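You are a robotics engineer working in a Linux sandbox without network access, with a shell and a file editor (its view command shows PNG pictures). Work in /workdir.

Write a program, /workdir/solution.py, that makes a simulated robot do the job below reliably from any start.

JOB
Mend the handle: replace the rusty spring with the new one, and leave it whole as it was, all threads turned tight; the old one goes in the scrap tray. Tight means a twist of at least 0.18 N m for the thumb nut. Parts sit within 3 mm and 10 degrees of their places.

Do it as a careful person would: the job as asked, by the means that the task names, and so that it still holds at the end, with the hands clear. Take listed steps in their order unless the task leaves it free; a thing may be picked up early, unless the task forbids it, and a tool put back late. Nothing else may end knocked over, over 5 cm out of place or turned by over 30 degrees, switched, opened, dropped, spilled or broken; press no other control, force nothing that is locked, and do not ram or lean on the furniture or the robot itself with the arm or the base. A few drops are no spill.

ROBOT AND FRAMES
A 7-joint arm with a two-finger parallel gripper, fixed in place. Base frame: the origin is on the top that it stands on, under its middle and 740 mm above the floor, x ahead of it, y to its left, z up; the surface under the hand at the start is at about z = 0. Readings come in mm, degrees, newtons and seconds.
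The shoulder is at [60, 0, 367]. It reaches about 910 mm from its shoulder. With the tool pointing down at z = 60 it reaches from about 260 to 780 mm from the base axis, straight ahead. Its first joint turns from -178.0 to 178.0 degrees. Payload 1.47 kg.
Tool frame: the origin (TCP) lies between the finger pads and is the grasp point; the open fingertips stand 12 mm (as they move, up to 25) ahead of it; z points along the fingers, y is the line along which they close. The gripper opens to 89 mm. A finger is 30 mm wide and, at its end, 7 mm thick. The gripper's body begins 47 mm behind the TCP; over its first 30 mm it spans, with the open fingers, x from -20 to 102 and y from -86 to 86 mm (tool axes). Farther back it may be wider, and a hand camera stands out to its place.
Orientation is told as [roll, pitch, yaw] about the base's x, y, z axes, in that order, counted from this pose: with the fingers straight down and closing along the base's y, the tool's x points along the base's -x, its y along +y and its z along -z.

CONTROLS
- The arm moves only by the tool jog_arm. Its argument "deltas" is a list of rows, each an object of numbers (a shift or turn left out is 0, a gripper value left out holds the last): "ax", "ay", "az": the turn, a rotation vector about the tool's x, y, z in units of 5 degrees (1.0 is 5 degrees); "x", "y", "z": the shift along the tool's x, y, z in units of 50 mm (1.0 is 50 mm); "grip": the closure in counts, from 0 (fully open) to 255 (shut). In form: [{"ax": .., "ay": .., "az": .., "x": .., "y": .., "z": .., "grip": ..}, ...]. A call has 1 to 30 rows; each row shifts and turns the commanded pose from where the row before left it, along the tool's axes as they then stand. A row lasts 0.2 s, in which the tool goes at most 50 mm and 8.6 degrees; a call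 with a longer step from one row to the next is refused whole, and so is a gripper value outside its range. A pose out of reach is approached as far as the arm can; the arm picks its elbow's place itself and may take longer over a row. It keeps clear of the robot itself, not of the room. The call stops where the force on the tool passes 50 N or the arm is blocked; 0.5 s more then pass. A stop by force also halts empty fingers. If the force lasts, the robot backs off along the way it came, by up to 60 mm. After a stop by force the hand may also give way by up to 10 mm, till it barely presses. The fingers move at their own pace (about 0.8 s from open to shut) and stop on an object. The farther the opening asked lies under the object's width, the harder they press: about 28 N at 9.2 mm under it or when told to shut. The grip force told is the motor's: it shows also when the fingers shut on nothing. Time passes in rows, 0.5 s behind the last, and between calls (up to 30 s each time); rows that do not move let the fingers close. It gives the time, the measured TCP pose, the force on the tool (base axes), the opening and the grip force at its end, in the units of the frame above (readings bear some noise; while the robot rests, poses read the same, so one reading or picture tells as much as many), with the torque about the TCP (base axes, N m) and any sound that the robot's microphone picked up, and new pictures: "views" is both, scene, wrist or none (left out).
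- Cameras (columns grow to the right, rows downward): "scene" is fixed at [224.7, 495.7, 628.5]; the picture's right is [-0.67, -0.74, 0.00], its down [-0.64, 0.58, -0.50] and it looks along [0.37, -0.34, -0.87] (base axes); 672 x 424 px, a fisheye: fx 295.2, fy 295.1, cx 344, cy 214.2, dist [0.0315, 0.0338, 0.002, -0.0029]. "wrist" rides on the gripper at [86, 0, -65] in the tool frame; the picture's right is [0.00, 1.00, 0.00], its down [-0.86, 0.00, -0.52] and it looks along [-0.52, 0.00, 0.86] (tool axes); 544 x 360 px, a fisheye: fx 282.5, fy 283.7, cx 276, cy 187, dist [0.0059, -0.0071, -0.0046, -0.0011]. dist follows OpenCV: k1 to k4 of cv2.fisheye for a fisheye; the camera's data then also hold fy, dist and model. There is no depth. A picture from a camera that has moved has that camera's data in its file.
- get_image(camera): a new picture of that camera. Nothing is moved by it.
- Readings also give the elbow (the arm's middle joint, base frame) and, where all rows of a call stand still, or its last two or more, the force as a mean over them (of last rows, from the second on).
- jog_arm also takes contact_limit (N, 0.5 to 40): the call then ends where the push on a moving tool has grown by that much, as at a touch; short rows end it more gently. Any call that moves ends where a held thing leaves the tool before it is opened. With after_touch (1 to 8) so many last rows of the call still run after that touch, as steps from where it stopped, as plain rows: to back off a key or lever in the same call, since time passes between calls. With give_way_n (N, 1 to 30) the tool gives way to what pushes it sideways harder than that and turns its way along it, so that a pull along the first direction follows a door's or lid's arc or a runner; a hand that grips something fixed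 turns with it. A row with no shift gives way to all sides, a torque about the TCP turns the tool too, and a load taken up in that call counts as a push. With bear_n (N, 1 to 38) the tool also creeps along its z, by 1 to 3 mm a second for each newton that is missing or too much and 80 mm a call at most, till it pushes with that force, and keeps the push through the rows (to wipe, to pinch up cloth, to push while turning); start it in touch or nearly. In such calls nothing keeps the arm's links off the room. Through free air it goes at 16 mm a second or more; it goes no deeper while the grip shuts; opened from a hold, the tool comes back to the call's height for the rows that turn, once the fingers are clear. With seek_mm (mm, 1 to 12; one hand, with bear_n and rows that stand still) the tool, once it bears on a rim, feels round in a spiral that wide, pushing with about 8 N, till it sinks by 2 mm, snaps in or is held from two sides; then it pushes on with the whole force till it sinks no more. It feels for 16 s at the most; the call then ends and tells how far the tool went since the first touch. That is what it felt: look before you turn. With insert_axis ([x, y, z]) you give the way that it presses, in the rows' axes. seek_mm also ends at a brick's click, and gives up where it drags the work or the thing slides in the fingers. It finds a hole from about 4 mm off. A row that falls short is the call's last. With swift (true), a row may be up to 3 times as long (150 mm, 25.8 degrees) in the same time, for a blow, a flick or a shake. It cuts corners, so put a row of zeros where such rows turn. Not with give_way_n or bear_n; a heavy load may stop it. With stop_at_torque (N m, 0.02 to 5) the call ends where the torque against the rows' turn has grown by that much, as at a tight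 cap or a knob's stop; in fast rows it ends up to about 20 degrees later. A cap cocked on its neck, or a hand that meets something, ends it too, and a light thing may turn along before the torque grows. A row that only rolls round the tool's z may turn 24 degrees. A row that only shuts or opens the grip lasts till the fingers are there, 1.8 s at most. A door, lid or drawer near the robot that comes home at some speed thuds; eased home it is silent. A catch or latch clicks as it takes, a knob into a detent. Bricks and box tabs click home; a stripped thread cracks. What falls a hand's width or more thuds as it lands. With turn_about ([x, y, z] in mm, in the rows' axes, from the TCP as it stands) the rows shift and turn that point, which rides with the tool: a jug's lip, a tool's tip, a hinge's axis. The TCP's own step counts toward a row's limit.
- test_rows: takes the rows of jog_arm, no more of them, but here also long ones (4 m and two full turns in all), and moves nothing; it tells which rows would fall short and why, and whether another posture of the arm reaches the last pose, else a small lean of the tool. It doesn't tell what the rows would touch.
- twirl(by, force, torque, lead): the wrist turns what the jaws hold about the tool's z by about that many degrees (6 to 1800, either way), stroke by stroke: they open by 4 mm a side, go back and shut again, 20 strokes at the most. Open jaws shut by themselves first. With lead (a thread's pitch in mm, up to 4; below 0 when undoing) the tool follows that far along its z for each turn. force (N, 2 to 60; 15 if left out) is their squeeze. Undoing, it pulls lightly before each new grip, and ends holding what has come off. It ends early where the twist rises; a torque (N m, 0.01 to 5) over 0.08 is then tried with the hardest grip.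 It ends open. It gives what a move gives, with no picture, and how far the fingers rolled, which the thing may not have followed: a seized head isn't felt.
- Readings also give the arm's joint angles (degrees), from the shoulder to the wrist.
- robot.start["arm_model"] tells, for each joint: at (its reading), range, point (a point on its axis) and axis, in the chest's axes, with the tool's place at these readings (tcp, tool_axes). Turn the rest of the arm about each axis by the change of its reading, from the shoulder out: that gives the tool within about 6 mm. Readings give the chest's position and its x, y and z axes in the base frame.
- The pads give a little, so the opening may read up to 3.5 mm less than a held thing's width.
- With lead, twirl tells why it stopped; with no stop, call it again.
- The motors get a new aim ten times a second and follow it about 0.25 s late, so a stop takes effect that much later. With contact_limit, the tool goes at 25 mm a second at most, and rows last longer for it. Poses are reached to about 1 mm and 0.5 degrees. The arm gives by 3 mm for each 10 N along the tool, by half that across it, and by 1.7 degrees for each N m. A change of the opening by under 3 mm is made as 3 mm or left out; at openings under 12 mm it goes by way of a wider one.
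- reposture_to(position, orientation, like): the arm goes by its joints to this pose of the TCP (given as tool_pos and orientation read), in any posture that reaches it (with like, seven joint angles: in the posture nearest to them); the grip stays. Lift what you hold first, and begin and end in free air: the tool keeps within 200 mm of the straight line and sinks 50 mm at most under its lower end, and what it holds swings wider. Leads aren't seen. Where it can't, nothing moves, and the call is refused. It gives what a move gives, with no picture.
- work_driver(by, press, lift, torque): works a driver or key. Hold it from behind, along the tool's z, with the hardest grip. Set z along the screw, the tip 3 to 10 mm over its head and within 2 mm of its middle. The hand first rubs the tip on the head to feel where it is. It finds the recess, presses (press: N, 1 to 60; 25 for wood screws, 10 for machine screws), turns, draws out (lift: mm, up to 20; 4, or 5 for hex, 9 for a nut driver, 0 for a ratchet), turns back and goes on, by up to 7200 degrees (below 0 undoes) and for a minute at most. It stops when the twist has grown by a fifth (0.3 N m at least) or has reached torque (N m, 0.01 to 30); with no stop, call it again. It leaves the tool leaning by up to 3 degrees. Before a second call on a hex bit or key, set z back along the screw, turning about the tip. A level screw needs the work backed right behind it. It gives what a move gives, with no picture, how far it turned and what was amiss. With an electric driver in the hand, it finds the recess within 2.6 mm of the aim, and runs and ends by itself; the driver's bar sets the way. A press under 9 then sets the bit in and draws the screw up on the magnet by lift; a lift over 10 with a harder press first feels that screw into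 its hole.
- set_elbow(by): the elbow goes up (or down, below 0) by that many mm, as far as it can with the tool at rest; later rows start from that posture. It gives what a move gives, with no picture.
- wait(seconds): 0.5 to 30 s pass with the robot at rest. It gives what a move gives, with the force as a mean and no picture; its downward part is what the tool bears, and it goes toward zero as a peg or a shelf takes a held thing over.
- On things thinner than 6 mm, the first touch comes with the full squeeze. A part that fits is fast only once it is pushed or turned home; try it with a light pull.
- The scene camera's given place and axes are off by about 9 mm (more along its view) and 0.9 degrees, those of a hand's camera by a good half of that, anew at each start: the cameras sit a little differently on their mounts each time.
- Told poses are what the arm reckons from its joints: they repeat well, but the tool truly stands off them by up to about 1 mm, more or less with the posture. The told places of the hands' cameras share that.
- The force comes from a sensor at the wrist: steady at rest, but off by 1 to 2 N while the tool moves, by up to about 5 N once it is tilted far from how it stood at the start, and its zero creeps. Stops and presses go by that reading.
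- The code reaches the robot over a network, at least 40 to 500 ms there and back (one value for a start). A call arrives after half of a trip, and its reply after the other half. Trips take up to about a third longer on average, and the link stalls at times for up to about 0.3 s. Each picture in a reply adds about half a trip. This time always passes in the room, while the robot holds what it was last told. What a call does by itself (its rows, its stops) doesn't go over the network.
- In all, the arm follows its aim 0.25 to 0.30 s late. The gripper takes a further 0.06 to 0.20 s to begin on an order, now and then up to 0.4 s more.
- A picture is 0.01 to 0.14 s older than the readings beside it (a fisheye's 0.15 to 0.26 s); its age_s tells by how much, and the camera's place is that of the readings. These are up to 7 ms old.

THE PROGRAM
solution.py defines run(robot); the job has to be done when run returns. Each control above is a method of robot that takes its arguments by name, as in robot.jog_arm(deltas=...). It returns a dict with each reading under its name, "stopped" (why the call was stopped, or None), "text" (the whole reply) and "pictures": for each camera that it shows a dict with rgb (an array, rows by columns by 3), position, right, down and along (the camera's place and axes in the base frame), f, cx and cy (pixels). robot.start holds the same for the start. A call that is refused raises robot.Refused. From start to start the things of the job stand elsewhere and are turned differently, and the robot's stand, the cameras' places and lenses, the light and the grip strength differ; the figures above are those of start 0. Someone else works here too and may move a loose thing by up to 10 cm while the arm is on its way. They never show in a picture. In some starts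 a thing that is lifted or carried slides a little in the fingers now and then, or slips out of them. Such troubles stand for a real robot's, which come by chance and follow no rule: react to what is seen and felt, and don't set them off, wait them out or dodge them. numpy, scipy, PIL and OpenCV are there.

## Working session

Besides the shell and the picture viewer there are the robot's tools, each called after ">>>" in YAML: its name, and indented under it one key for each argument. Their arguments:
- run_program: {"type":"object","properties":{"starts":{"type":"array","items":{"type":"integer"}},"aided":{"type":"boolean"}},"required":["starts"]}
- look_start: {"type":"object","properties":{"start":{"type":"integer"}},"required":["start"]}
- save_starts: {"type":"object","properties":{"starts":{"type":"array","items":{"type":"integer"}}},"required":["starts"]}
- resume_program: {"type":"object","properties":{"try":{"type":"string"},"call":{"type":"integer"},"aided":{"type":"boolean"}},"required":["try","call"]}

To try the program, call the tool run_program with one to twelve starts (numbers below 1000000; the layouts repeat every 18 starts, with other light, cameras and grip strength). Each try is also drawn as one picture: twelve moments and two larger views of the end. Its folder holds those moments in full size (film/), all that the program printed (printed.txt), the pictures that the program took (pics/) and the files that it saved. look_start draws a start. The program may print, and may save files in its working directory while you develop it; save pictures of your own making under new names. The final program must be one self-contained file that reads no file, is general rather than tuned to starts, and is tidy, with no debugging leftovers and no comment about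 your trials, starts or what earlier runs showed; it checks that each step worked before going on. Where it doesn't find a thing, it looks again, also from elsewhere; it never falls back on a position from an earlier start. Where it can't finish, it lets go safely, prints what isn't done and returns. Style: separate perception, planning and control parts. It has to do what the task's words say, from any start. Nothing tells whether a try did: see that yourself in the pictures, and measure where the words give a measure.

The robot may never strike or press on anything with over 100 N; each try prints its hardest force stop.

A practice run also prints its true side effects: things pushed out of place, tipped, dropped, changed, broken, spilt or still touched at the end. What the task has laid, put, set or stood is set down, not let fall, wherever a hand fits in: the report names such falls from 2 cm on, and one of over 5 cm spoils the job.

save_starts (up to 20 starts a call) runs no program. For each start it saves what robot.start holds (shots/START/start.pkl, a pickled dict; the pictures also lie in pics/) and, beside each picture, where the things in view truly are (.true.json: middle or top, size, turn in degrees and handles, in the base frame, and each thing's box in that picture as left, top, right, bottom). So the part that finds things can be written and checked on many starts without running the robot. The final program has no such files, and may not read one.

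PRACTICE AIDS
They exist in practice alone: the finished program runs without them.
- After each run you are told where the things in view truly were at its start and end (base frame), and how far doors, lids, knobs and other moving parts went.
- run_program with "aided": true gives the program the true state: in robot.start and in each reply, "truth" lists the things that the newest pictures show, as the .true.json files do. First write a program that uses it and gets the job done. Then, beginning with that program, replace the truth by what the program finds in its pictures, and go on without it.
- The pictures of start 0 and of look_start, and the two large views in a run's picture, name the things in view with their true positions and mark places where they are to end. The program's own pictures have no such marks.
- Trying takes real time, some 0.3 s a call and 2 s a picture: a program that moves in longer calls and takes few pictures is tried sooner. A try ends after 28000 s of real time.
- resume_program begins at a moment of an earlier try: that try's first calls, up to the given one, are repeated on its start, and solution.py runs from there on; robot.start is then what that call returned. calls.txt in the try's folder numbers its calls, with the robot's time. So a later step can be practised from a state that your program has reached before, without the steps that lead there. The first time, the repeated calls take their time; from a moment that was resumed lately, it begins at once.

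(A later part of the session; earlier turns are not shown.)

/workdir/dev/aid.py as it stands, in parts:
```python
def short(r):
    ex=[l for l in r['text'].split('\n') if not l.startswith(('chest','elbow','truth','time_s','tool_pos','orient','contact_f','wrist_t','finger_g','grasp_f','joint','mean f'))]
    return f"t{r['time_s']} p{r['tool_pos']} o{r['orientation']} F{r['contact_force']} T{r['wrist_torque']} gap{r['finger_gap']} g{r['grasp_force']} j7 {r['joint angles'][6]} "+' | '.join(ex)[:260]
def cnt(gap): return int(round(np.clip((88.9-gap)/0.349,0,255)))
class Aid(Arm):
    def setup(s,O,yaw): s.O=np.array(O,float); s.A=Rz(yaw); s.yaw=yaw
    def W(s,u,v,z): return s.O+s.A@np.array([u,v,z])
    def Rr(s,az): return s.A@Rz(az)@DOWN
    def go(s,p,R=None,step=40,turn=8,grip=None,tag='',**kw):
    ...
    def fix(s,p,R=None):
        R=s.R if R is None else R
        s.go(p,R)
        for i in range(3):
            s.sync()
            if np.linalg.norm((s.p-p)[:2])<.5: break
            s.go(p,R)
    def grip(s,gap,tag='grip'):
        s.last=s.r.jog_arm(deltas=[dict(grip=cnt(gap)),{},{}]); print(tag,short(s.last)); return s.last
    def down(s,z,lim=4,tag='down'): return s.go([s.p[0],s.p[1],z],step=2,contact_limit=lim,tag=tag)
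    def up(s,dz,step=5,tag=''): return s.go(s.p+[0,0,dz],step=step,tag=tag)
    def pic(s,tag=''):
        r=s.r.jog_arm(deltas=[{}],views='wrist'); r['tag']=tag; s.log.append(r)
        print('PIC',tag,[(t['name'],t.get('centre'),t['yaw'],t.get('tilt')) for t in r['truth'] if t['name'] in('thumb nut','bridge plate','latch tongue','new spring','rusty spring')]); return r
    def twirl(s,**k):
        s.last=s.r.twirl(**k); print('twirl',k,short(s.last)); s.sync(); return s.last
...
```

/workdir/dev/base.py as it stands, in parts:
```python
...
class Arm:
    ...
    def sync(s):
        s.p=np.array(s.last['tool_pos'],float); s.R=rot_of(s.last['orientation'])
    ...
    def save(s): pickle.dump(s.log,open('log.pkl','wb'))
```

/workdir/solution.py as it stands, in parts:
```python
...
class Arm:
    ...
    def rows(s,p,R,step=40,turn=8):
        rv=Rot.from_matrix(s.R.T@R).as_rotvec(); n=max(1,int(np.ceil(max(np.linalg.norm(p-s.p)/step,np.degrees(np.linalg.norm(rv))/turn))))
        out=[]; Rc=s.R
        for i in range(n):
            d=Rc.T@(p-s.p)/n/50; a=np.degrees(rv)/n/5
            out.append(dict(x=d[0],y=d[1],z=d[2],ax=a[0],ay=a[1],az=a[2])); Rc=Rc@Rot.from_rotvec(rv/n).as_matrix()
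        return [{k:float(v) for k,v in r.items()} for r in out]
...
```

```bash
cd /workdir; tail -1 runs/008_start2/calls.txt; cat dev/base.py dev/aid.py > solution.py; cat >> solution.py <<'E'
def run(robot):
    a=Aid(robot); a.setup((283,390,0),-90); W=a.W
    def loc(): return np.round(a.A.T@(np.array(a.last['tool_pos'])-a.O),1)
    for i in range(5):
        r=a.twirl(by=1800,lead=1.0,force=15,torque=.3); a.pic('tw'); print(r['stopped'])
        if r['stopped']: break
    a.go([a.p[0],a.p[1],160]); a.go(W(0,0,160),a.Rr(0)); a.pic('one')
    a.go(W(-60,-110,160),grip=cnt(42)); a.fix(W(-60,-110,55)); a.down(28); a.grip(0); a.up(130,20); a.go(W(36,0,160),a.Rr(0))
    a.fix(W(38,1.5,137)); a.down(120,3)
    a.last=robot.jog_arm(deltas=[{}]*10,bear_n=6,seek_mm=4); print('seek',loc(),short(a.last)); a.sync(); a.pic('seeked')
    for i in range(5):
        r=a.twirl(by=1800,lead=1.0,force=15,torque=.25); a.pic('tw'); print(r['stopped'])
        if r['stopped']: break
    for u in (36,-36):
        a.go([a.p[0],a.p[1],150]); a.go(W(u,0,150),a.Rr(90)); a.fix(W(u,0,130)); a.down(121.5); a.grip(0)
        for i in range(14):
            a.last=robot.jog_arm(deltas=[dict(az=-.1),{},{}]); print('undo',a.last['orientation'][2],a.last['wrist_torque'])
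        for i in range(24):
            a.last=robot.jog_arm(deltas=[dict(az=.2),{},{}]); print('do',a.last['orientation'][2],a.last['wrist_torque'],a.last['stopped'],a.last.get('sound'))
            if abs(a.last['wrist_torque'][2])>.4: break
        a.sync(); a.grip(40); a.pic('end')
    a.go([a.p[0],a.p[1],200])
    a.save()
E
```

```text
282 743.8 s jog_arm
```

>>> resume_program:
  try: "008_start2"
  call: 282
  aided: true

```text
start 2: the program ran to its end; ended at 1196 s after 125 calls; force stops 0; side effects: none; picture: runs/009_start2/film.png
truly, at the start (base frame, mm): new spring middle [322.0, 250.0, 8.0], turned -151.0 degrees; latch tongue middle [293.0, 390.0, 87.0], turned -90.0 degrees; bridge plate middle [283.0, 390.0, 92.0], turned -90.0 degrees; thumb nut middle [283.0, 426.0, 102.0], turned -90.0 degrees; thumb nut middle [283.0, 354.0, 102.0], turned -90.0 degrees; handle scrap top [248.0, 595.0, 4.0], turned -87.0 degrees; handle leaflet middle [530.0, 475.0, 133.0], turned -81.0 degrees
truly, at the end (base frame, mm): spring seat middle [283.0, 390.0, 65.0], turned -90.0 degrees; new spring middle [283.0, 390.0, 77.0], turned 112.0 degrees; latch tongue middle [293.0, 390.0, 87.0], turned -90.0 degrees; bridge plate middle [283.0, 390.0, 92.0], turned -89.0 degrees; thumb nut middle [283.0, 426.0, 102.0], turned -7.0 degrees; thumb nut middle [283.0, 354.0, 101.0], turned -20.0 degrees; rusty spring middle [249.0, 596.0, 12.0], turned -90.0 degrees; handle scrap top [248.0, 595.0, 4.0], turned -87.0 degrees; handle leaflet middle [530.0, 475.0, 133.0], turned -81.0 degrees; scrap tray middle [248.0, 595.0, 12.0], turned -87.0 degrees
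tch tongue', [293.0, 390.0, 87.0], -90.0, 0), ('bridge plate', [283.0, 390.0, 92.0], -90.0, 0), ('thumb nut', [283.0, 426.0, 102.0], -7.0, 0), ('thumb nut', [283.0, 354.0, 101.0], -20.0, 0), ('rusty spring', [249.0, 596.0, 12.0], -90.0, 0)]
down STOP t1143.7 p[283.3, 357.6, 111.5] o[0.6, 0.0, 25.9] F[-1.2, -3.2, 5.7] T[0.25, 0.15, 0.05] gap45.6 g19.1 j7 175.0 stopped in row 2: the force on the tool changed by as much as was asked; the commanded pose now lies on the row's line, as far along as the tool got
grip t1145.5 p[284.4, 355.8, 115.5] o[0.3, 0.0, 25.9] F[-2.0, -8.3, 18.1] T[0.13, 0.19, -0.06] gap39.1 g21.8 j7 175.7 
undo 25.9 [0.14, 0.21, -0.04]
undo 26.7 [-0.17, 0.19, 0.15]
undo 26.7 [-0.07, 0.19, -0.02]
undo 26.9 [-0.3, 0.17, -0.19]
undo 27.6 [-0.16, 0.17, -0.17]
undo 28.3 [-0.23, 0.18, -0.27]
undo 28.4 [-0.08, 0.2, -0.27]
undo 29.1 [-0.26, 0.13, -0.26]
undo 29.9 [-0.27, 0.1, -0.21]
undo 30.1 [0.01, 0.12, -0.26]
undo 30.4 [-0.27, 0.13, -0.23]
undo 31.3 [-0.32, 0.08, -0.2]
undo 31.5 [-0.01, 0.09, -0.22]
undo 32.3 [-0.14, 0.12, -0.23]
do 32.2 [-0.29, 0.09, 0.31] None None
do 31.6 [-0.07, 0.13, 0.33] None None
do 30.2 [-0.17, 0.15, 0.31] None None
do 29.4 [-0.24, 0.16, 0.32] None None
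do 28.1 [-0.22, 0.19, 0.27] None None
do 28.1 [-0.18, 0.0, 0.07] stopped in row 1: the arm was blocked (hand on something outside); the commanded pose is now the measured one None
do 27.4 [-0.02, 0.02, 0.26] None None
do 26.4 [-0.14, 0.02, 0.18] None None
do 26.2 [0.08, 0.09, 0.18] None None
do 26.1 [-0.01, 0.06, 0.12] None None
do 26.1 [-0.12, -0.01, -0.1] None None
do 26.1 [0.08, 0.08, 0.1] None None
do 26.1 [-0.1, 0.01, -0.06] None None
do 26.1 [-0.24, 0.0, -0.12] None None
do 26.1 [-0.01, 0.05, 0.0] None None
do 26.1 [0.11, 0.08, 0.15] None None
do 26.1 [-0.13, 0.0, -0.06] None None
do 26.1 [-0.22, -0.04, -0.1] None None
do 26.1 [0.07, 0.04, 0.11] None None
do 26.1 [-0.07, 0.02, -0.05] None None
do 26.1 [0.0, 0.04, 0.09] None None
do 26.1 [0.05, 0.06, 0.1] None None
do 26.1 [-0.1, 0.03, -0.08] None None
do 26.1 [-0.06, 0.04, 0.1] None None
grip t1194.2 p[287.3, 356.2, 119.1] o[0.0, -0.1, 26.1] F[0.7, -0.4, 0.4] T[-0.06, 0.03, -0.01] gap39.5 g0.0 j7 175.4 stops so far: 1
PIC end [('new spring', [283.0, 390.0, 77.0], 112.0, 0), ('latch tongue', [293.0, 390.0, 87.0], -90.0, 0), ('bridge plate', [283.0, 390.0, 92.0], -89.0, 0), ('thumb nut', [283.0, 426.0, 102.0], -7.0, 0), ('thumb nut', [283.0, 354.0, 101.0], -20.0, 0), ('rusty spring', [249.0, 596.0, 12.0], -90.0, 0)]
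```

```bash
cd /workdir; grep -v "^PIC\|^ STOP\|^chest\|^elbow\|^joint\|^undo\|^do " runs/009_start2/printed.txt | sed "s/the commanded pose now.*//; s/stopped in row.*asked/touch/" | cut -c1-420; grep "^undo\|^do " runs/009_start2/printed.txt | awk '{printf "%s %s %s %s; ",$1,$2,$5,($6=="None"?"":$6)}'; grep "^PIC" runs/009_start2/printed.txt | grep -o "^PIC [a-z]*\|thumb nut', [^)]*" | tr '\n' ' '
```

```text
twirl {'by': 1800, 'lead': 1.0, 'force': 15, 'torque': 0.3} t806.8 p[282.5, 426.4, 124.2] o[0.0, 0.3, 59.9] F[0.1, 0.1, 0.1] T[0.0, 0.02, 0.0] gap40.7 g0.0 j7 175.0 fingers rolled: 1110.0 | strokes: 7
None
twirl {'by': 1800, 'lead': 1.0, 'force': 15, 'torque': 0.3} t869.0 p[282.5, 426.3, 121.6] o[-0.1, 0.3, 59.4] F[0.2, 0.6, 0.2] T[-0.08, 0.03, 0.0] gap40.7 g0.2 j7 176.2 fingers rolled: 900.0 | strokes: 6
None
twirl {'by': 1800, 'lead': 1.0, 'force': 15, 'torque': 0.3} t894.9 p[282.3, 426.9, 121.1] o[0.2, 0.2, 105.5] F[0.5, 0.3, 0.4] T[-0.04, 0.07, 0.01] gap39.9 g0.1 j7 134.9 fingers rolled: 146.0 | strokes: 3 | stopped: the twist at the wrist rose to the torque asked for
the twist at the wrist rose to the torque asked for
down t908.4 p[172.4, 450.0, 29.1] o[0.0, 0.1, -89.8] F[0.4, 0.4, 0.4] T[-0.05, 0.07, 0.0] gap43.3 g0.0 j7 1.9 
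grip t910.0 p[172.3, 449.9, 29.0] o[0.0, 0.1, -89.8] F[0.2, 0.0, 0.8] T[-0.05, 0.06, 0.0] gap27.0 g28.0 j7 1.9 
down STOP t918.4 p[284.9, 351.2, 134.8] o[0.0, 0.1, -89.8] F[0.4, 0.2, 0.9] T[-0.04, 0.07, 0.0] gap27.0 g27.7 j7 -27.5 touch; 
seek [ 36.1  -0.4 128.7] t923.7 p[282.6, 353.9, 128.7] o[0.0, 0.2, -90.2] F[0.7, 1.2, 1.1] T[-0.04, 0.04, 0.01] gap27.0 g27.6 j7 -26.1 the tool went since the first touch: [-2.3, 2.6, -6.0] | stopped in row 10: it sank and bears again, or is held from two sides; the commanded pose is now the measured one
twirl {'by': 1800, 'lead': 1.0, 'force': 15, 'torque': 0.25} t988.6 p[282.7, 354.7, 126.1] o[-0.1, 0.0, 79.7] F[0.3, 0.3, 0.3] T[-0.04, 0.04, 0.01] gap40.7 g0.1 j7 158.2 fingers rolled: 1090.0 | strokes: 7
None
twirl {'by': 1800, 'lead': 1.0, 'force': 15, 'torque': 0.25} t1049.7 p[282.3, 353.4, 123.7] o[-1.1, -0.3, 79.3] F[0.4, 0.5, 0.4] T[-0.07, 0.06, 0.0] gap40.7 g0.0 j7 160.4 fingers rolled: 900.0 | strokes: 6
None
twirl {'by': 1800, 'lead': 1.0, 'force': 15, 'torque': 0.25} t1075.4 p[282.3, 354.1, 123.3] o[-0.6, 0.7, 133.9] F[0.4, 0.5, 0.3] T[-0.06, 0.06, 0.0] gap40.7 g0.1 j7 108.7 fingers rolled: 133.0 | strokes: 3 | stopped: the twist at the wrist rose to the torque asked for
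the twist at the wrist rose to the torque asked for
down t1085.6 p[282.1, 354.6, 121.3] o[-0.2, 0.0, 27.8] F[0.5, 0.6, 0.6] T[-0.07, 0.06, 0.01] gap40.7 g0.1 j7 175.0 
grip t1087.3 p[282.4, 354.1, 121.4] o[-0.3, 0.0, 27.8] F[1.4, -0.9, 0.6] T[-0.17, 0.02, 0.11] gap27.0 g27.6 j7 175.0 
grip t1135.8 p[282.2, 354.0, 120.7] o[0.0, -0.1, 27.4] F[0.4, 0.2, 0.7] T[-0.02, 0.07, 0.01] gap39.5 g0.0 j7 175.1 
down STOP t1143.7 p[283.3, 357.6, 111.5] o[0.6, 0.0, 25.9] F[-1.2, -3.2, 5.7] T[0.25, 0.15, 0.05] gap45.6 g19.1 j7 175.0 touch; 
grip t1145.5 p[284.4, 355.8, 115.5] o[0.3, 0.0, 25.9] F[-2.0, -8.3, 18.1] T[0.13, 0.19, -0.06] gap39.1 g21.8 j7 175.7 
grip t1194.2 p[287.3, 356.2, 119.1] o[0.0, -0.1, 26.1] F[0.7, -0.4, 0.4] T[-0.06, 0.03, -0.01] gap39.5 g0.0 j7 175.4 stops so far: 1
undo 28.2 -0.18] ; undo 28.7 -0.16] ; undo 29.2 -0.06] ; undo 29.7 -0.06] ; undo 30.1 -0.07] ; undo 30.7 -0.08] ; undo 31.3 -0.12] ; undo 31.7 -0.14] ; undo 32.2 -0.15] ; undo 32.7 -0.01] ; undo 33.3 -0.09] ; undo 33.7 -0.01] ; undo 34.2 -0.13] ; undo 34.9 -0.12] ; do 34.4 0.17] ; do 33.6 0.21] ; do 32.3 0.33] ; do 31.4 0.31] ; do 30.6 0.16] ; do 29.1 0.13] ; do 28.4 0.11] ; do 27.6 0.15] ; do 27.5 0.08] ; do 27.5 -0.05] ; do 27.4 0.14] ; do 27.4 -0.04] ; do 27.4 0.13] ; do 27.4 0.02] ; do 27.4 0.05] ; do 27.4 0.11] ; do 27.4 -0.04] ; do 27.4 0.18] ; do 27.4 -0.07] ; do 27.4 0.08] ; do 27.4 0.02] ; do 27.4 -0.06] ; do 27.4 0.15] ; do 27.4 -0.05] ; undo 25.9 -0.04] ; undo 26.7 0.15] ; undo 26.7 -0.02] ; undo 26.9 -0.19] ; undo 27.6 -0.17] ; undo 28.3 -0.27] ; undo 28.4 -0.27] ; undo 29.1 -0.26] ; undo 29.9 -0.21] ; undo 30.1 -0.26] ; undo 30.4 -0.23] ; undo 31.3 -0.2] ; undo 31.5 -0.22] ; undo 32.3 -0.23] ; do 32.2 0.31] ; do 31.6 0.33] ; do 30.2 0.31] ; do 29.4 0.32] ; do 28.1 0.27] ; do 28.1 0.07] stopped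; do 27.4 0.26] ; do 26.4 0.18] ; do 26.2 0.18] ; do 26.1 0.12] ; do 26.1 -0.1] ; do 26.1 0.1] ; do 26.1 -0.06] ; do 26.1 -0.12] ; do 26.1 0.0] ; do 26.1 0.15] ; do 26.1 -0.06] ; do 26.1 -0.1] ; do 26.1 0.11] ; do 26.1 -0.05] ; do 26.1 0.09] ; do 26.1 0.1] ; do 26.1 -0.08] ; do 26.1 0.1] ; PIC tw thumb nut', [283.0, 426.0, 104.0], -34.0, 0 thumb nut', [174.0, 450.0, 8.0], -2.0, 0 PIC tw thumb nut', [283.0, 426.0, 102.0], 145.0, 0 thumb nut', [174.0, 450.0, 8.0], -2.0, 0 PIC tw thumb nut', [283.0, 426.0, 102.0], -7.0, 0 thumb nut', [174.0, 450.0, 8.0], -2.0, 0 PIC one thumb nut', [283.0, 426.0, 102.0], -7.0, 0 thumb nut', [174.0, 450.0, 8.0], -2.0, 0 PIC seeked thumb nut', [283.0, 426.0, 102.0], -7.0, 0 thumb nut', [283.0, 354.0, 107.0], -3.0, 0 PIC tw thumb nut', [283.0, 426.0, 102.0], -7.0, 0 thumb nut', [283.0, 354.0, 104.0], -13.0, 0 PIC tw thumb nut', [283.0, 426.0, 102.0], -7.0, 0 thumb nut', [283.0, 354.0, 102.0], 166.0, 0 PIC tw thumb nut', [283.0, 426.0, 102.0], -7.0, 0 thumb nut', [283.0, 354.0, 101.0], -20.0, 0 PIC end thumb nut', [283.0, 426.0, 102.0], -7.0, 0 thumb nut', [283.0, 354.0, 101.0], -20.0, 0 PIC end thumb nut', [283.0, 426.0, 102.0], -7.0, 0 thumb nut', [283.0, 354.0, 101.0], -20.0, 0 
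```

```bash
cd /workdir; grep -n " 107[5-7]\.[0-9] s" runs/009_start2/calls.txt; cat dev/base.py dev/aid.py > solution.py; cat >> solution.py <<'E'
def run(robot):
    a=Aid(robot); a.setup((283,390,0),-90); W=a.W
    a.go([a.p[0],a.p[1],150]); a.go(W(36,0,150),a.Rr(-30))
    for u in (36,-36):
        a.go([a.p[0],a.p[1],150]); a.go(W(u,0,150),a.Rr(0)); a.fix(W(u,0,130)); a.down(121.5); a.grip(0)
        def rep(t):
            n=[x for x in a.last['truth'] if x['name']=='thumb nut' and abs(x['centre'][1]-W(u,0,0)[1])<5]
            print(t,a.last['orientation'][2],a.last['wrist_torque'][2],n[0]['yaw'] if n else None,a.last['finger_gap'],a.last['stopped'] or '',a.last.get('sound',''))
        if u==36:
            for i in range(8):
                a.last=robot.jog_arm(deltas=[dict(az=-.8),{},{}],views='wrist'); rep('undo')
            for i in range(30):
                a.last=robot.jog_arm(deltas=[dict(az=.6),{},{}],views='wrist'); rep('do')
                if a.last['stopped']: break
        else:
            for tq in (.15,.2,.25,.3,.4,.5):
                a.last=robot.jog_arm(deltas=[dict(az=.2)]*20,stop_at_torque=tq,views='wrist'); rep(f'sat{tq}'); print(short(a.last))
                a.grip(36); a.grip(0)
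        a.sync(); a.grip(40); a.pic('end')
    a.go([a.p[0],a.p[1],200])
E
```

```text
309:309 1075.4 s twirl
310:310 1076.2 s jog_arm
311:311 1077.1 s jog_arm
```

>>> resume_program:
  try: "009_start2"
  call: 310
  aided: true

```text
start 2: the program ran to its end; ended at 1190 s after 75 calls; force stops 0; side effects: none; picture: runs/010_start2/film.png
truly, at the start (base frame, mm): new spring middle [322.0, 250.0, 8.0], turned -151.0 degrees; latch tongue middle [293.0, 390.0, 87.0], turned -90.0 degrees; bridge plate middle [283.0, 390.0, 92.0], turned -90.0 degrees; thumb nut middle [283.0, 426.0, 102.0], turned -90.0 degrees; thumb nut middle [283.0, 354.0, 102.0], turned -90.0 degrees; handle scrap top [248.0, 595.0, 4.0], turned -87.0 degrees; handle leaflet middle [530.0, 475.0, 133.0], turned -81.0 degrees
truly, at the end (base frame, mm): spring seat middle [283.0, 390.0, 65.0], turned -90.0 degrees; latch tongue middle [293.0, 390.0, 87.0], turned -90.0 degrees; bridge plate middle [283.0, 390.0, 92.0], turned -90.0 degrees; thumb nut middle [283.0, 426.0, 101.0], turned -20.0 degrees; thumb nut middle [283.0, 354.0, 101.0], turned -30.0 degrees; rusty spring middle [249.0, 596.0, 12.0], turned -90.0 degrees; handle scrap top [248.0, 595.0, 4.0], turned -87.0 degrees; scrap tray middle [248.0, 595.0, 12.0], turned -87.0 degrees; handle leaflet middle [530.0, 475.0, 133.0], turned -81.0 degrees
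2] F[0.0, 0.3, 0.5] T[-0.04, -0.01, 0.0] gap36.5 g0.1 j7 -16.9 
grip t1157.6 p[282.7, 425.3, 121.1] o[0.2, 0.0, -90.2] F[0.3, 0.3, 0.5] T[-0.08, -0.06, -0.04] gap26.2 g28.1 j7 -16.9 
sat0.25 -94.4 -0.1 -14.0 26.2 stopped in row 6: the torque grew by the amount asked; the commanded pose is now the measured one 
t1160.2 p[282.6, 425.3, 121.1] o[0.2, 0.0, -94.4] F[0.0, 0.5, 0.6] T[-0.07, 0.02, -0.1] gap26.2 g28.3 j7 -13.0 stopped in row 6: the torque grew by the amount asked; the commanded pose is now the measured one
grip t1161.7 p[282.6, 425.3, 121.0] o[0.2, 0.0, -94.4] F[0.2, 0.5, 0.5] T[-0.06, 0.03, 0.01] gap36.5 g0.0 j7 -13.1 
grip t1163.3 p[282.6, 425.3, 121.1] o[0.2, 0.0, -94.3] F[0.1, 0.6, 0.5] T[-0.15, -0.09, 0.1] gap26.2 g28.1 j7 -13.1 
sat0.3 -95.2 -0.03 -16.0 26.2 stopped in row 3: the torque grew by the amount asked; the commanded pose is now the measured one 
t1164.5 p[282.6, 425.3, 121.0] o[0.2, 0.0, -95.2] F[-0.1, 0.6, 0.6] T[-0.09, -0.01, -0.03] gap26.2 g27.7 j7 -12.3 stopped in row 3: the torque grew by the amount asked; the commanded pose is now the measured one
grip t1166.2 p[282.6, 425.3, 121.0] o[0.2, 0.0, -94.6] F[0.2, 0.6, 0.6] T[-0.08, 0.04, 0.01] gap36.5 g0.0 j7 -12.8 
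grip t1167.8 p[282.6, 425.3, 121.0] o[0.2, 0.0, -94.5] F[0.1, 0.8, 0.6] T[-0.16, -0.12, 0.08] gap26.2 g28.1 j7 -12.9 
sat0.4 -114.4 0.1 -19.0 27.0  
t1173.6 p[282.3, 425.9, 120.8] o[0.1, -0.1, -114.4] F[0.4, 0.4, 0.6] T[-0.04, 0.08, 0.1] gap27.0 g28.4 j7 5.0 
grip t1175.1 p[282.3, 425.9, 120.8] o[0.2, -0.1, -115.0] F[0.2, 0.3, 0.4] T[-0.04, 0.03, 0.0] gap35.7 g0.0 j7 5.6 
grip t1176.8 p[282.3, 425.9, 120.8] o[0.1, -0.1, -115.0] F[0.5, 0.3, 0.4] T[-0.06, -0.01, -0.12] gap27.0 g27.6 j7 5.6 
sat0.5 -134.1 0.28 -20.0 25.1  
t1182.6 p[282.0, 425.7, 120.7] o[0.1, 0.0, -134.1] F[0.6, 0.2, 0.5] T[0.19, 0.07, 0.28] gap25.1 g27.4 j7 22.8 
grip t1184.3 p[282.1, 425.7, 120.6] o[0.0, 0.0, -134.7] F[0.0, 0.3, 0.4] T[-0.03, 0.0, 0.01] gap36.1 g0.0 j7 23.3 
grip t1185.9 p[282.1, 425.7, 120.7] o[0.1, 0.0, -134.6] F[0.1, 1.2, 0.4] T[-0.19, -0.03, 0.19] gap25.1 g27.9 j7 23.2 
grip t1187.5 p[282.0, 425.8, 120.6] o[0.1, 0.0, -134.6] F[0.1, 0.4, 0.4] T[-0.05, 0.01, 0.02] gap39.9 g0.0 j7 23.2 
PIC end [('new spring', [283.0, 390.0, 77.0], 112.0, 0), ('latch tongue', [293.0, 390.0, 87.0], -90.0, 0), ('bridge plate', [283.0, 390.0, 92.0], -90.0, 0), ('thumb nut', [283.0, 426.0, 101.0], -20.0, 0), ('thumb nut', [283.0, 354.0, 101.0], -30.0, 0), ('rusty spring', [249.0, 596.0, 12.0], -90.0, 0)]
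```

```bash
cd /workdir; grep -v "^PIC\|^ STOP\|^chest\|^elbow\|^joint\|^grip" runs/010_start2/printed.txt | sed "s/the commanded pose now.*//; s/stopped in row.*asked/touch/" | cut -c1-220
```

```text
down t1086.1 p[282.6, 353.6, 121.7] o[-0.1, -0.2, -90.2] F[0.3, 0.7, 0.4] T[-0.1, 0.03, 0.0] gap40.7 g0.1 j7 -23.2 
undo -86.4 -0.2 -19.0 24.7  
undo -82.4 -0.23 -15.0 24.7  
undo -78.2 -0.03 -11.0 24.7  
undo -74.2 0.02 -7.0 24.7  
undo -70.0 -0.02 -3.0 24.7  
undo -65.9 0.05 1.0 24.7  
undo -62.3 0.0 5.0 24.7  
undo -58.0 0.0 9.0 24.7  
do -60.8 0.02 6.0 24.7  
do -64.0 0.03 3.0 24.7  
do -67.1 -0.03 0.0 24.7  
do -70.0 0.06 -3.0 24.7  
do -72.9 -0.01 -6.0 24.7  
do -75.7 0.07 -8.0 24.7  
do -78.6 0.1 -11.0 24.7  
do -81.6 0.26 -14.0 24.7  
do -84.4 0.28 -17.0 24.7  
do -87.4 0.36 -19.0 24.7  
do -90.7 0.25 -22.0 25.1  
do -93.2 0.43 -24.0 25.1  
do -96.2 0.29 -26.0 25.1  
do -99.5 0.39 -28.0 25.5  
do -102.4 0.37 -28.0 25.8  
do -105.5 0.34 -29.0 25.8  
do -108.5 0.25 -29.0 26.2  
do -111.7 0.07 -29.0 27.0  
do -114.4 0.15 -29.0 27.0  
do -117.7 0.16 -29.0 27.0  
do -120.7 0.11 -29.0 27.0  
do -123.8 0.07 -29.0 27.0  
do -126.9 0.11 -29.0 27.0  
do -129.7 0.04 -29.0 26.2  
do -133.2 0.06 -29.0 25.8  
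do -136.0 -0.09 -29.0 25.5  
do -139.0 -0.13 -29.0 25.1  
do -141.7 0.26 -29.0 24.7  
do -144.2 0.45 -30.0 25.1  
do -147.3 0.33 -30.0 25.5  
down t1147.2 p[283.1, 425.3, 121.1] o[0.2, 0.0, -89.7] F[0.5, 0.6, 0.8] T[-0.07, 0.07, 0.01] gap40.3 g0.2 j7 -17.4 
sat0.15 -90.3 -0.04 -8.0 26.2 touch; the commanded pose is now the measured one 
t1150.2 p[282.7, 425.3, 121.2] o[0.1, 0.0, -90.3] F[-0.7, 0.5, 0.6] T[-0.03, 0.05, -0.04] gap26.2 g28.0 j7 -16.9 touch; the commanded pose is now the measured one
sat0.2 -90.3 -0.11 -10.0 26.2 touch; the commanded pose is now the measured one 
t1154.5 p[282.7, 425.3, 121.1] o[0.1, 0.0, -90.3] F[0.2, 0.2, 0.6] T[-0.04, -0.01, -0.11] gap26.2 g28.0 j7 -16.9 touch; the commanded pose is now the measured one
sat0.25 -94.4 -0.1 -14.0 26.2 touch; the commanded pose is now the measured one 
t1160.2 p[282.6, 425.3, 121.1] o[0.2, 0.0, -94.4] F[0.0, 0.5, 0.6] T[-0.07, 0.02, -0.1] gap26.2 g28.3 j7 -13.0 touch; the commanded pose is now the measured one
sat0.3 -95.2 -0.03 -16.0 26.2 touch; the commanded pose is now the measured one 
t1164.5 p[282.6, 425.3, 121.0] o[0.2, 0.0, -95.2] F[-0.1, 0.6, 0.6] T[-0.09, -0.01, -0.03] gap26.2 g27.7 j7 -12.3 touch; the commanded pose is now the measured one
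sat0.4 -114.4 0.1 -19.0 27.0  
t1173.6 p[282.3, 425.9, 120.8] o[0.1, -0.1, -114.4] F[0.4, 0.4, 0.6] T[-0.04, 0.08, 0.1] gap27.0 g28.4 j7 5.0 
sat0.5 -134.1 0.28 -20.0 25.1  
t1182.6 p[282.0, 425.7, 120.7] o[0.1, 0.0, -134.1] F[0.6, 0.2, 0.5] T[0.19, 0.07, 0.28] gap25.1 g27.4 j7 22.8 
```

```bash
cd /workdir; cat > dev/collect.py <<'E'
import numpy as np, pickle
from scipy.spatial.transform import Rotation as Rot
DOWN=np.diag([-1.,1.,-1.])
def att(h,p=0,r=0): return Rot.from_euler('xyz',[r,p,h],degrees=True).as_matrix()@DOWN
def azi(p): return np.degrees(np.arctan2(p[1],p[0]))
class Arm:
    def __init__(s,r): s.r=r; s.last=r.start; s.adopt(); s.log=[]
    def adopt(s):
        s.p=np.array(s.last['tool_pos'],float); r,p,h=s.last['orientation']
        h+=360*round((180+azi(s.p)-s.last['joint angles'][6]-h)/360); s.a=np.array([h,p,r])
    def go(s,p,h,pi=0,tag=None,grip=None):
        p=np.array(p,float); n0=azi(p)+180; h=n0+(h-n0+180)%360-180; a=np.array([h,pi,0])
        n=int(np.ceil(max(np.linalg.norm(p-s.p)/40,np.abs(a-s.a).sum()/8,1))); rows=[]
        for i in range(n):
            R0=att(*(s.a+(a-s.a)*i/n)); R1=att(*(s.a+(a-s.a)*(i+1)/n))
            d=R0.T@(p-s.p)/n/50; w=Rot.from_matrix(R0.T@R1).as_rotvec(degrees=True)/5
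            rows.append(dict(zip(('x','y','z','ax','ay','az'),map(float,[*d,*w]))))
        if grip is not None: rows[0]['grip']=grip
        for i in range(0,n,30): s.last=s.r.jog_arm(deltas=rows[i:i+30])
        s.p,s.a=p,a
        print(tag,np.round(p),np.round(a),'err',np.round(s.last['tool_pos']-p,1),s.last['orientation'],s.last['joint angles'],s.last['stopped'])
        if s.last['stopped'] or np.linalg.norm(s.last['tool_pos']-p)>4: print(s.last['text']); s.adopt()
        if tag:
            r=s.r.jog_arm(deltas=[{}],views='wrist'); r['tag']=tag; s.log.append(r); return r
    def cam(s,c,h,pi,tag):
        return s.go(np.array(c)-att(h,pi)@[86,0,-65],h,pi,tag)
def run(robot):
    a=Arm(robot)
    T={t['name']:t for t in robot.start['truth']}
    b=T['bridge plate']; O=np.array([*b['centre'][:2],0.])
    p=a.p.copy(); p[2]=max(p[2],340)
    a.go(p,a.a[0]); a.go(p,azi(p)+180,25,'coarse')
    a.last=robot.set_elbow(by=200); print(a.last['text']); a.adopt()
    n=azi(O)+180
    a.go(O+[0,0,340],n,0)
    for dh,pi,z,back in ((0,0,250,120),(65,15,280,75),(130,5,260,95),(0,25,330,0),(-65,15,280,75),(-130,5,260,95),(0,20,220,30)):
        h=n+dh; d=np.array([np.cos(np.radians(h)),np.sin(np.radians(h)),0])
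        r=a.cam(O-back*d+[0,0,z],h,pi,'survey')
        T.update({t['name']:t for t in r['truth']})
    S=np.array([*T['new spring']['centre'][:2],0.]); n=azi(S)+180
    out=azi(S-O)+180; out=n+np.clip((out-n+180)%360-180,-100,100)
    for dh in (0,45,-45):
        h=out+dh; d=np.array([np.cos(np.radians(h)),np.sin(np.radians(h)),0])
        a.cam(S-(10 if dh==0 else 25)*d+[0,0,205],h,0,'spring')
    pickle.dump(a.log,open('log.pkl','wb'))
E
cp dev/collect.py solution.py
```

```text
(no output)
```

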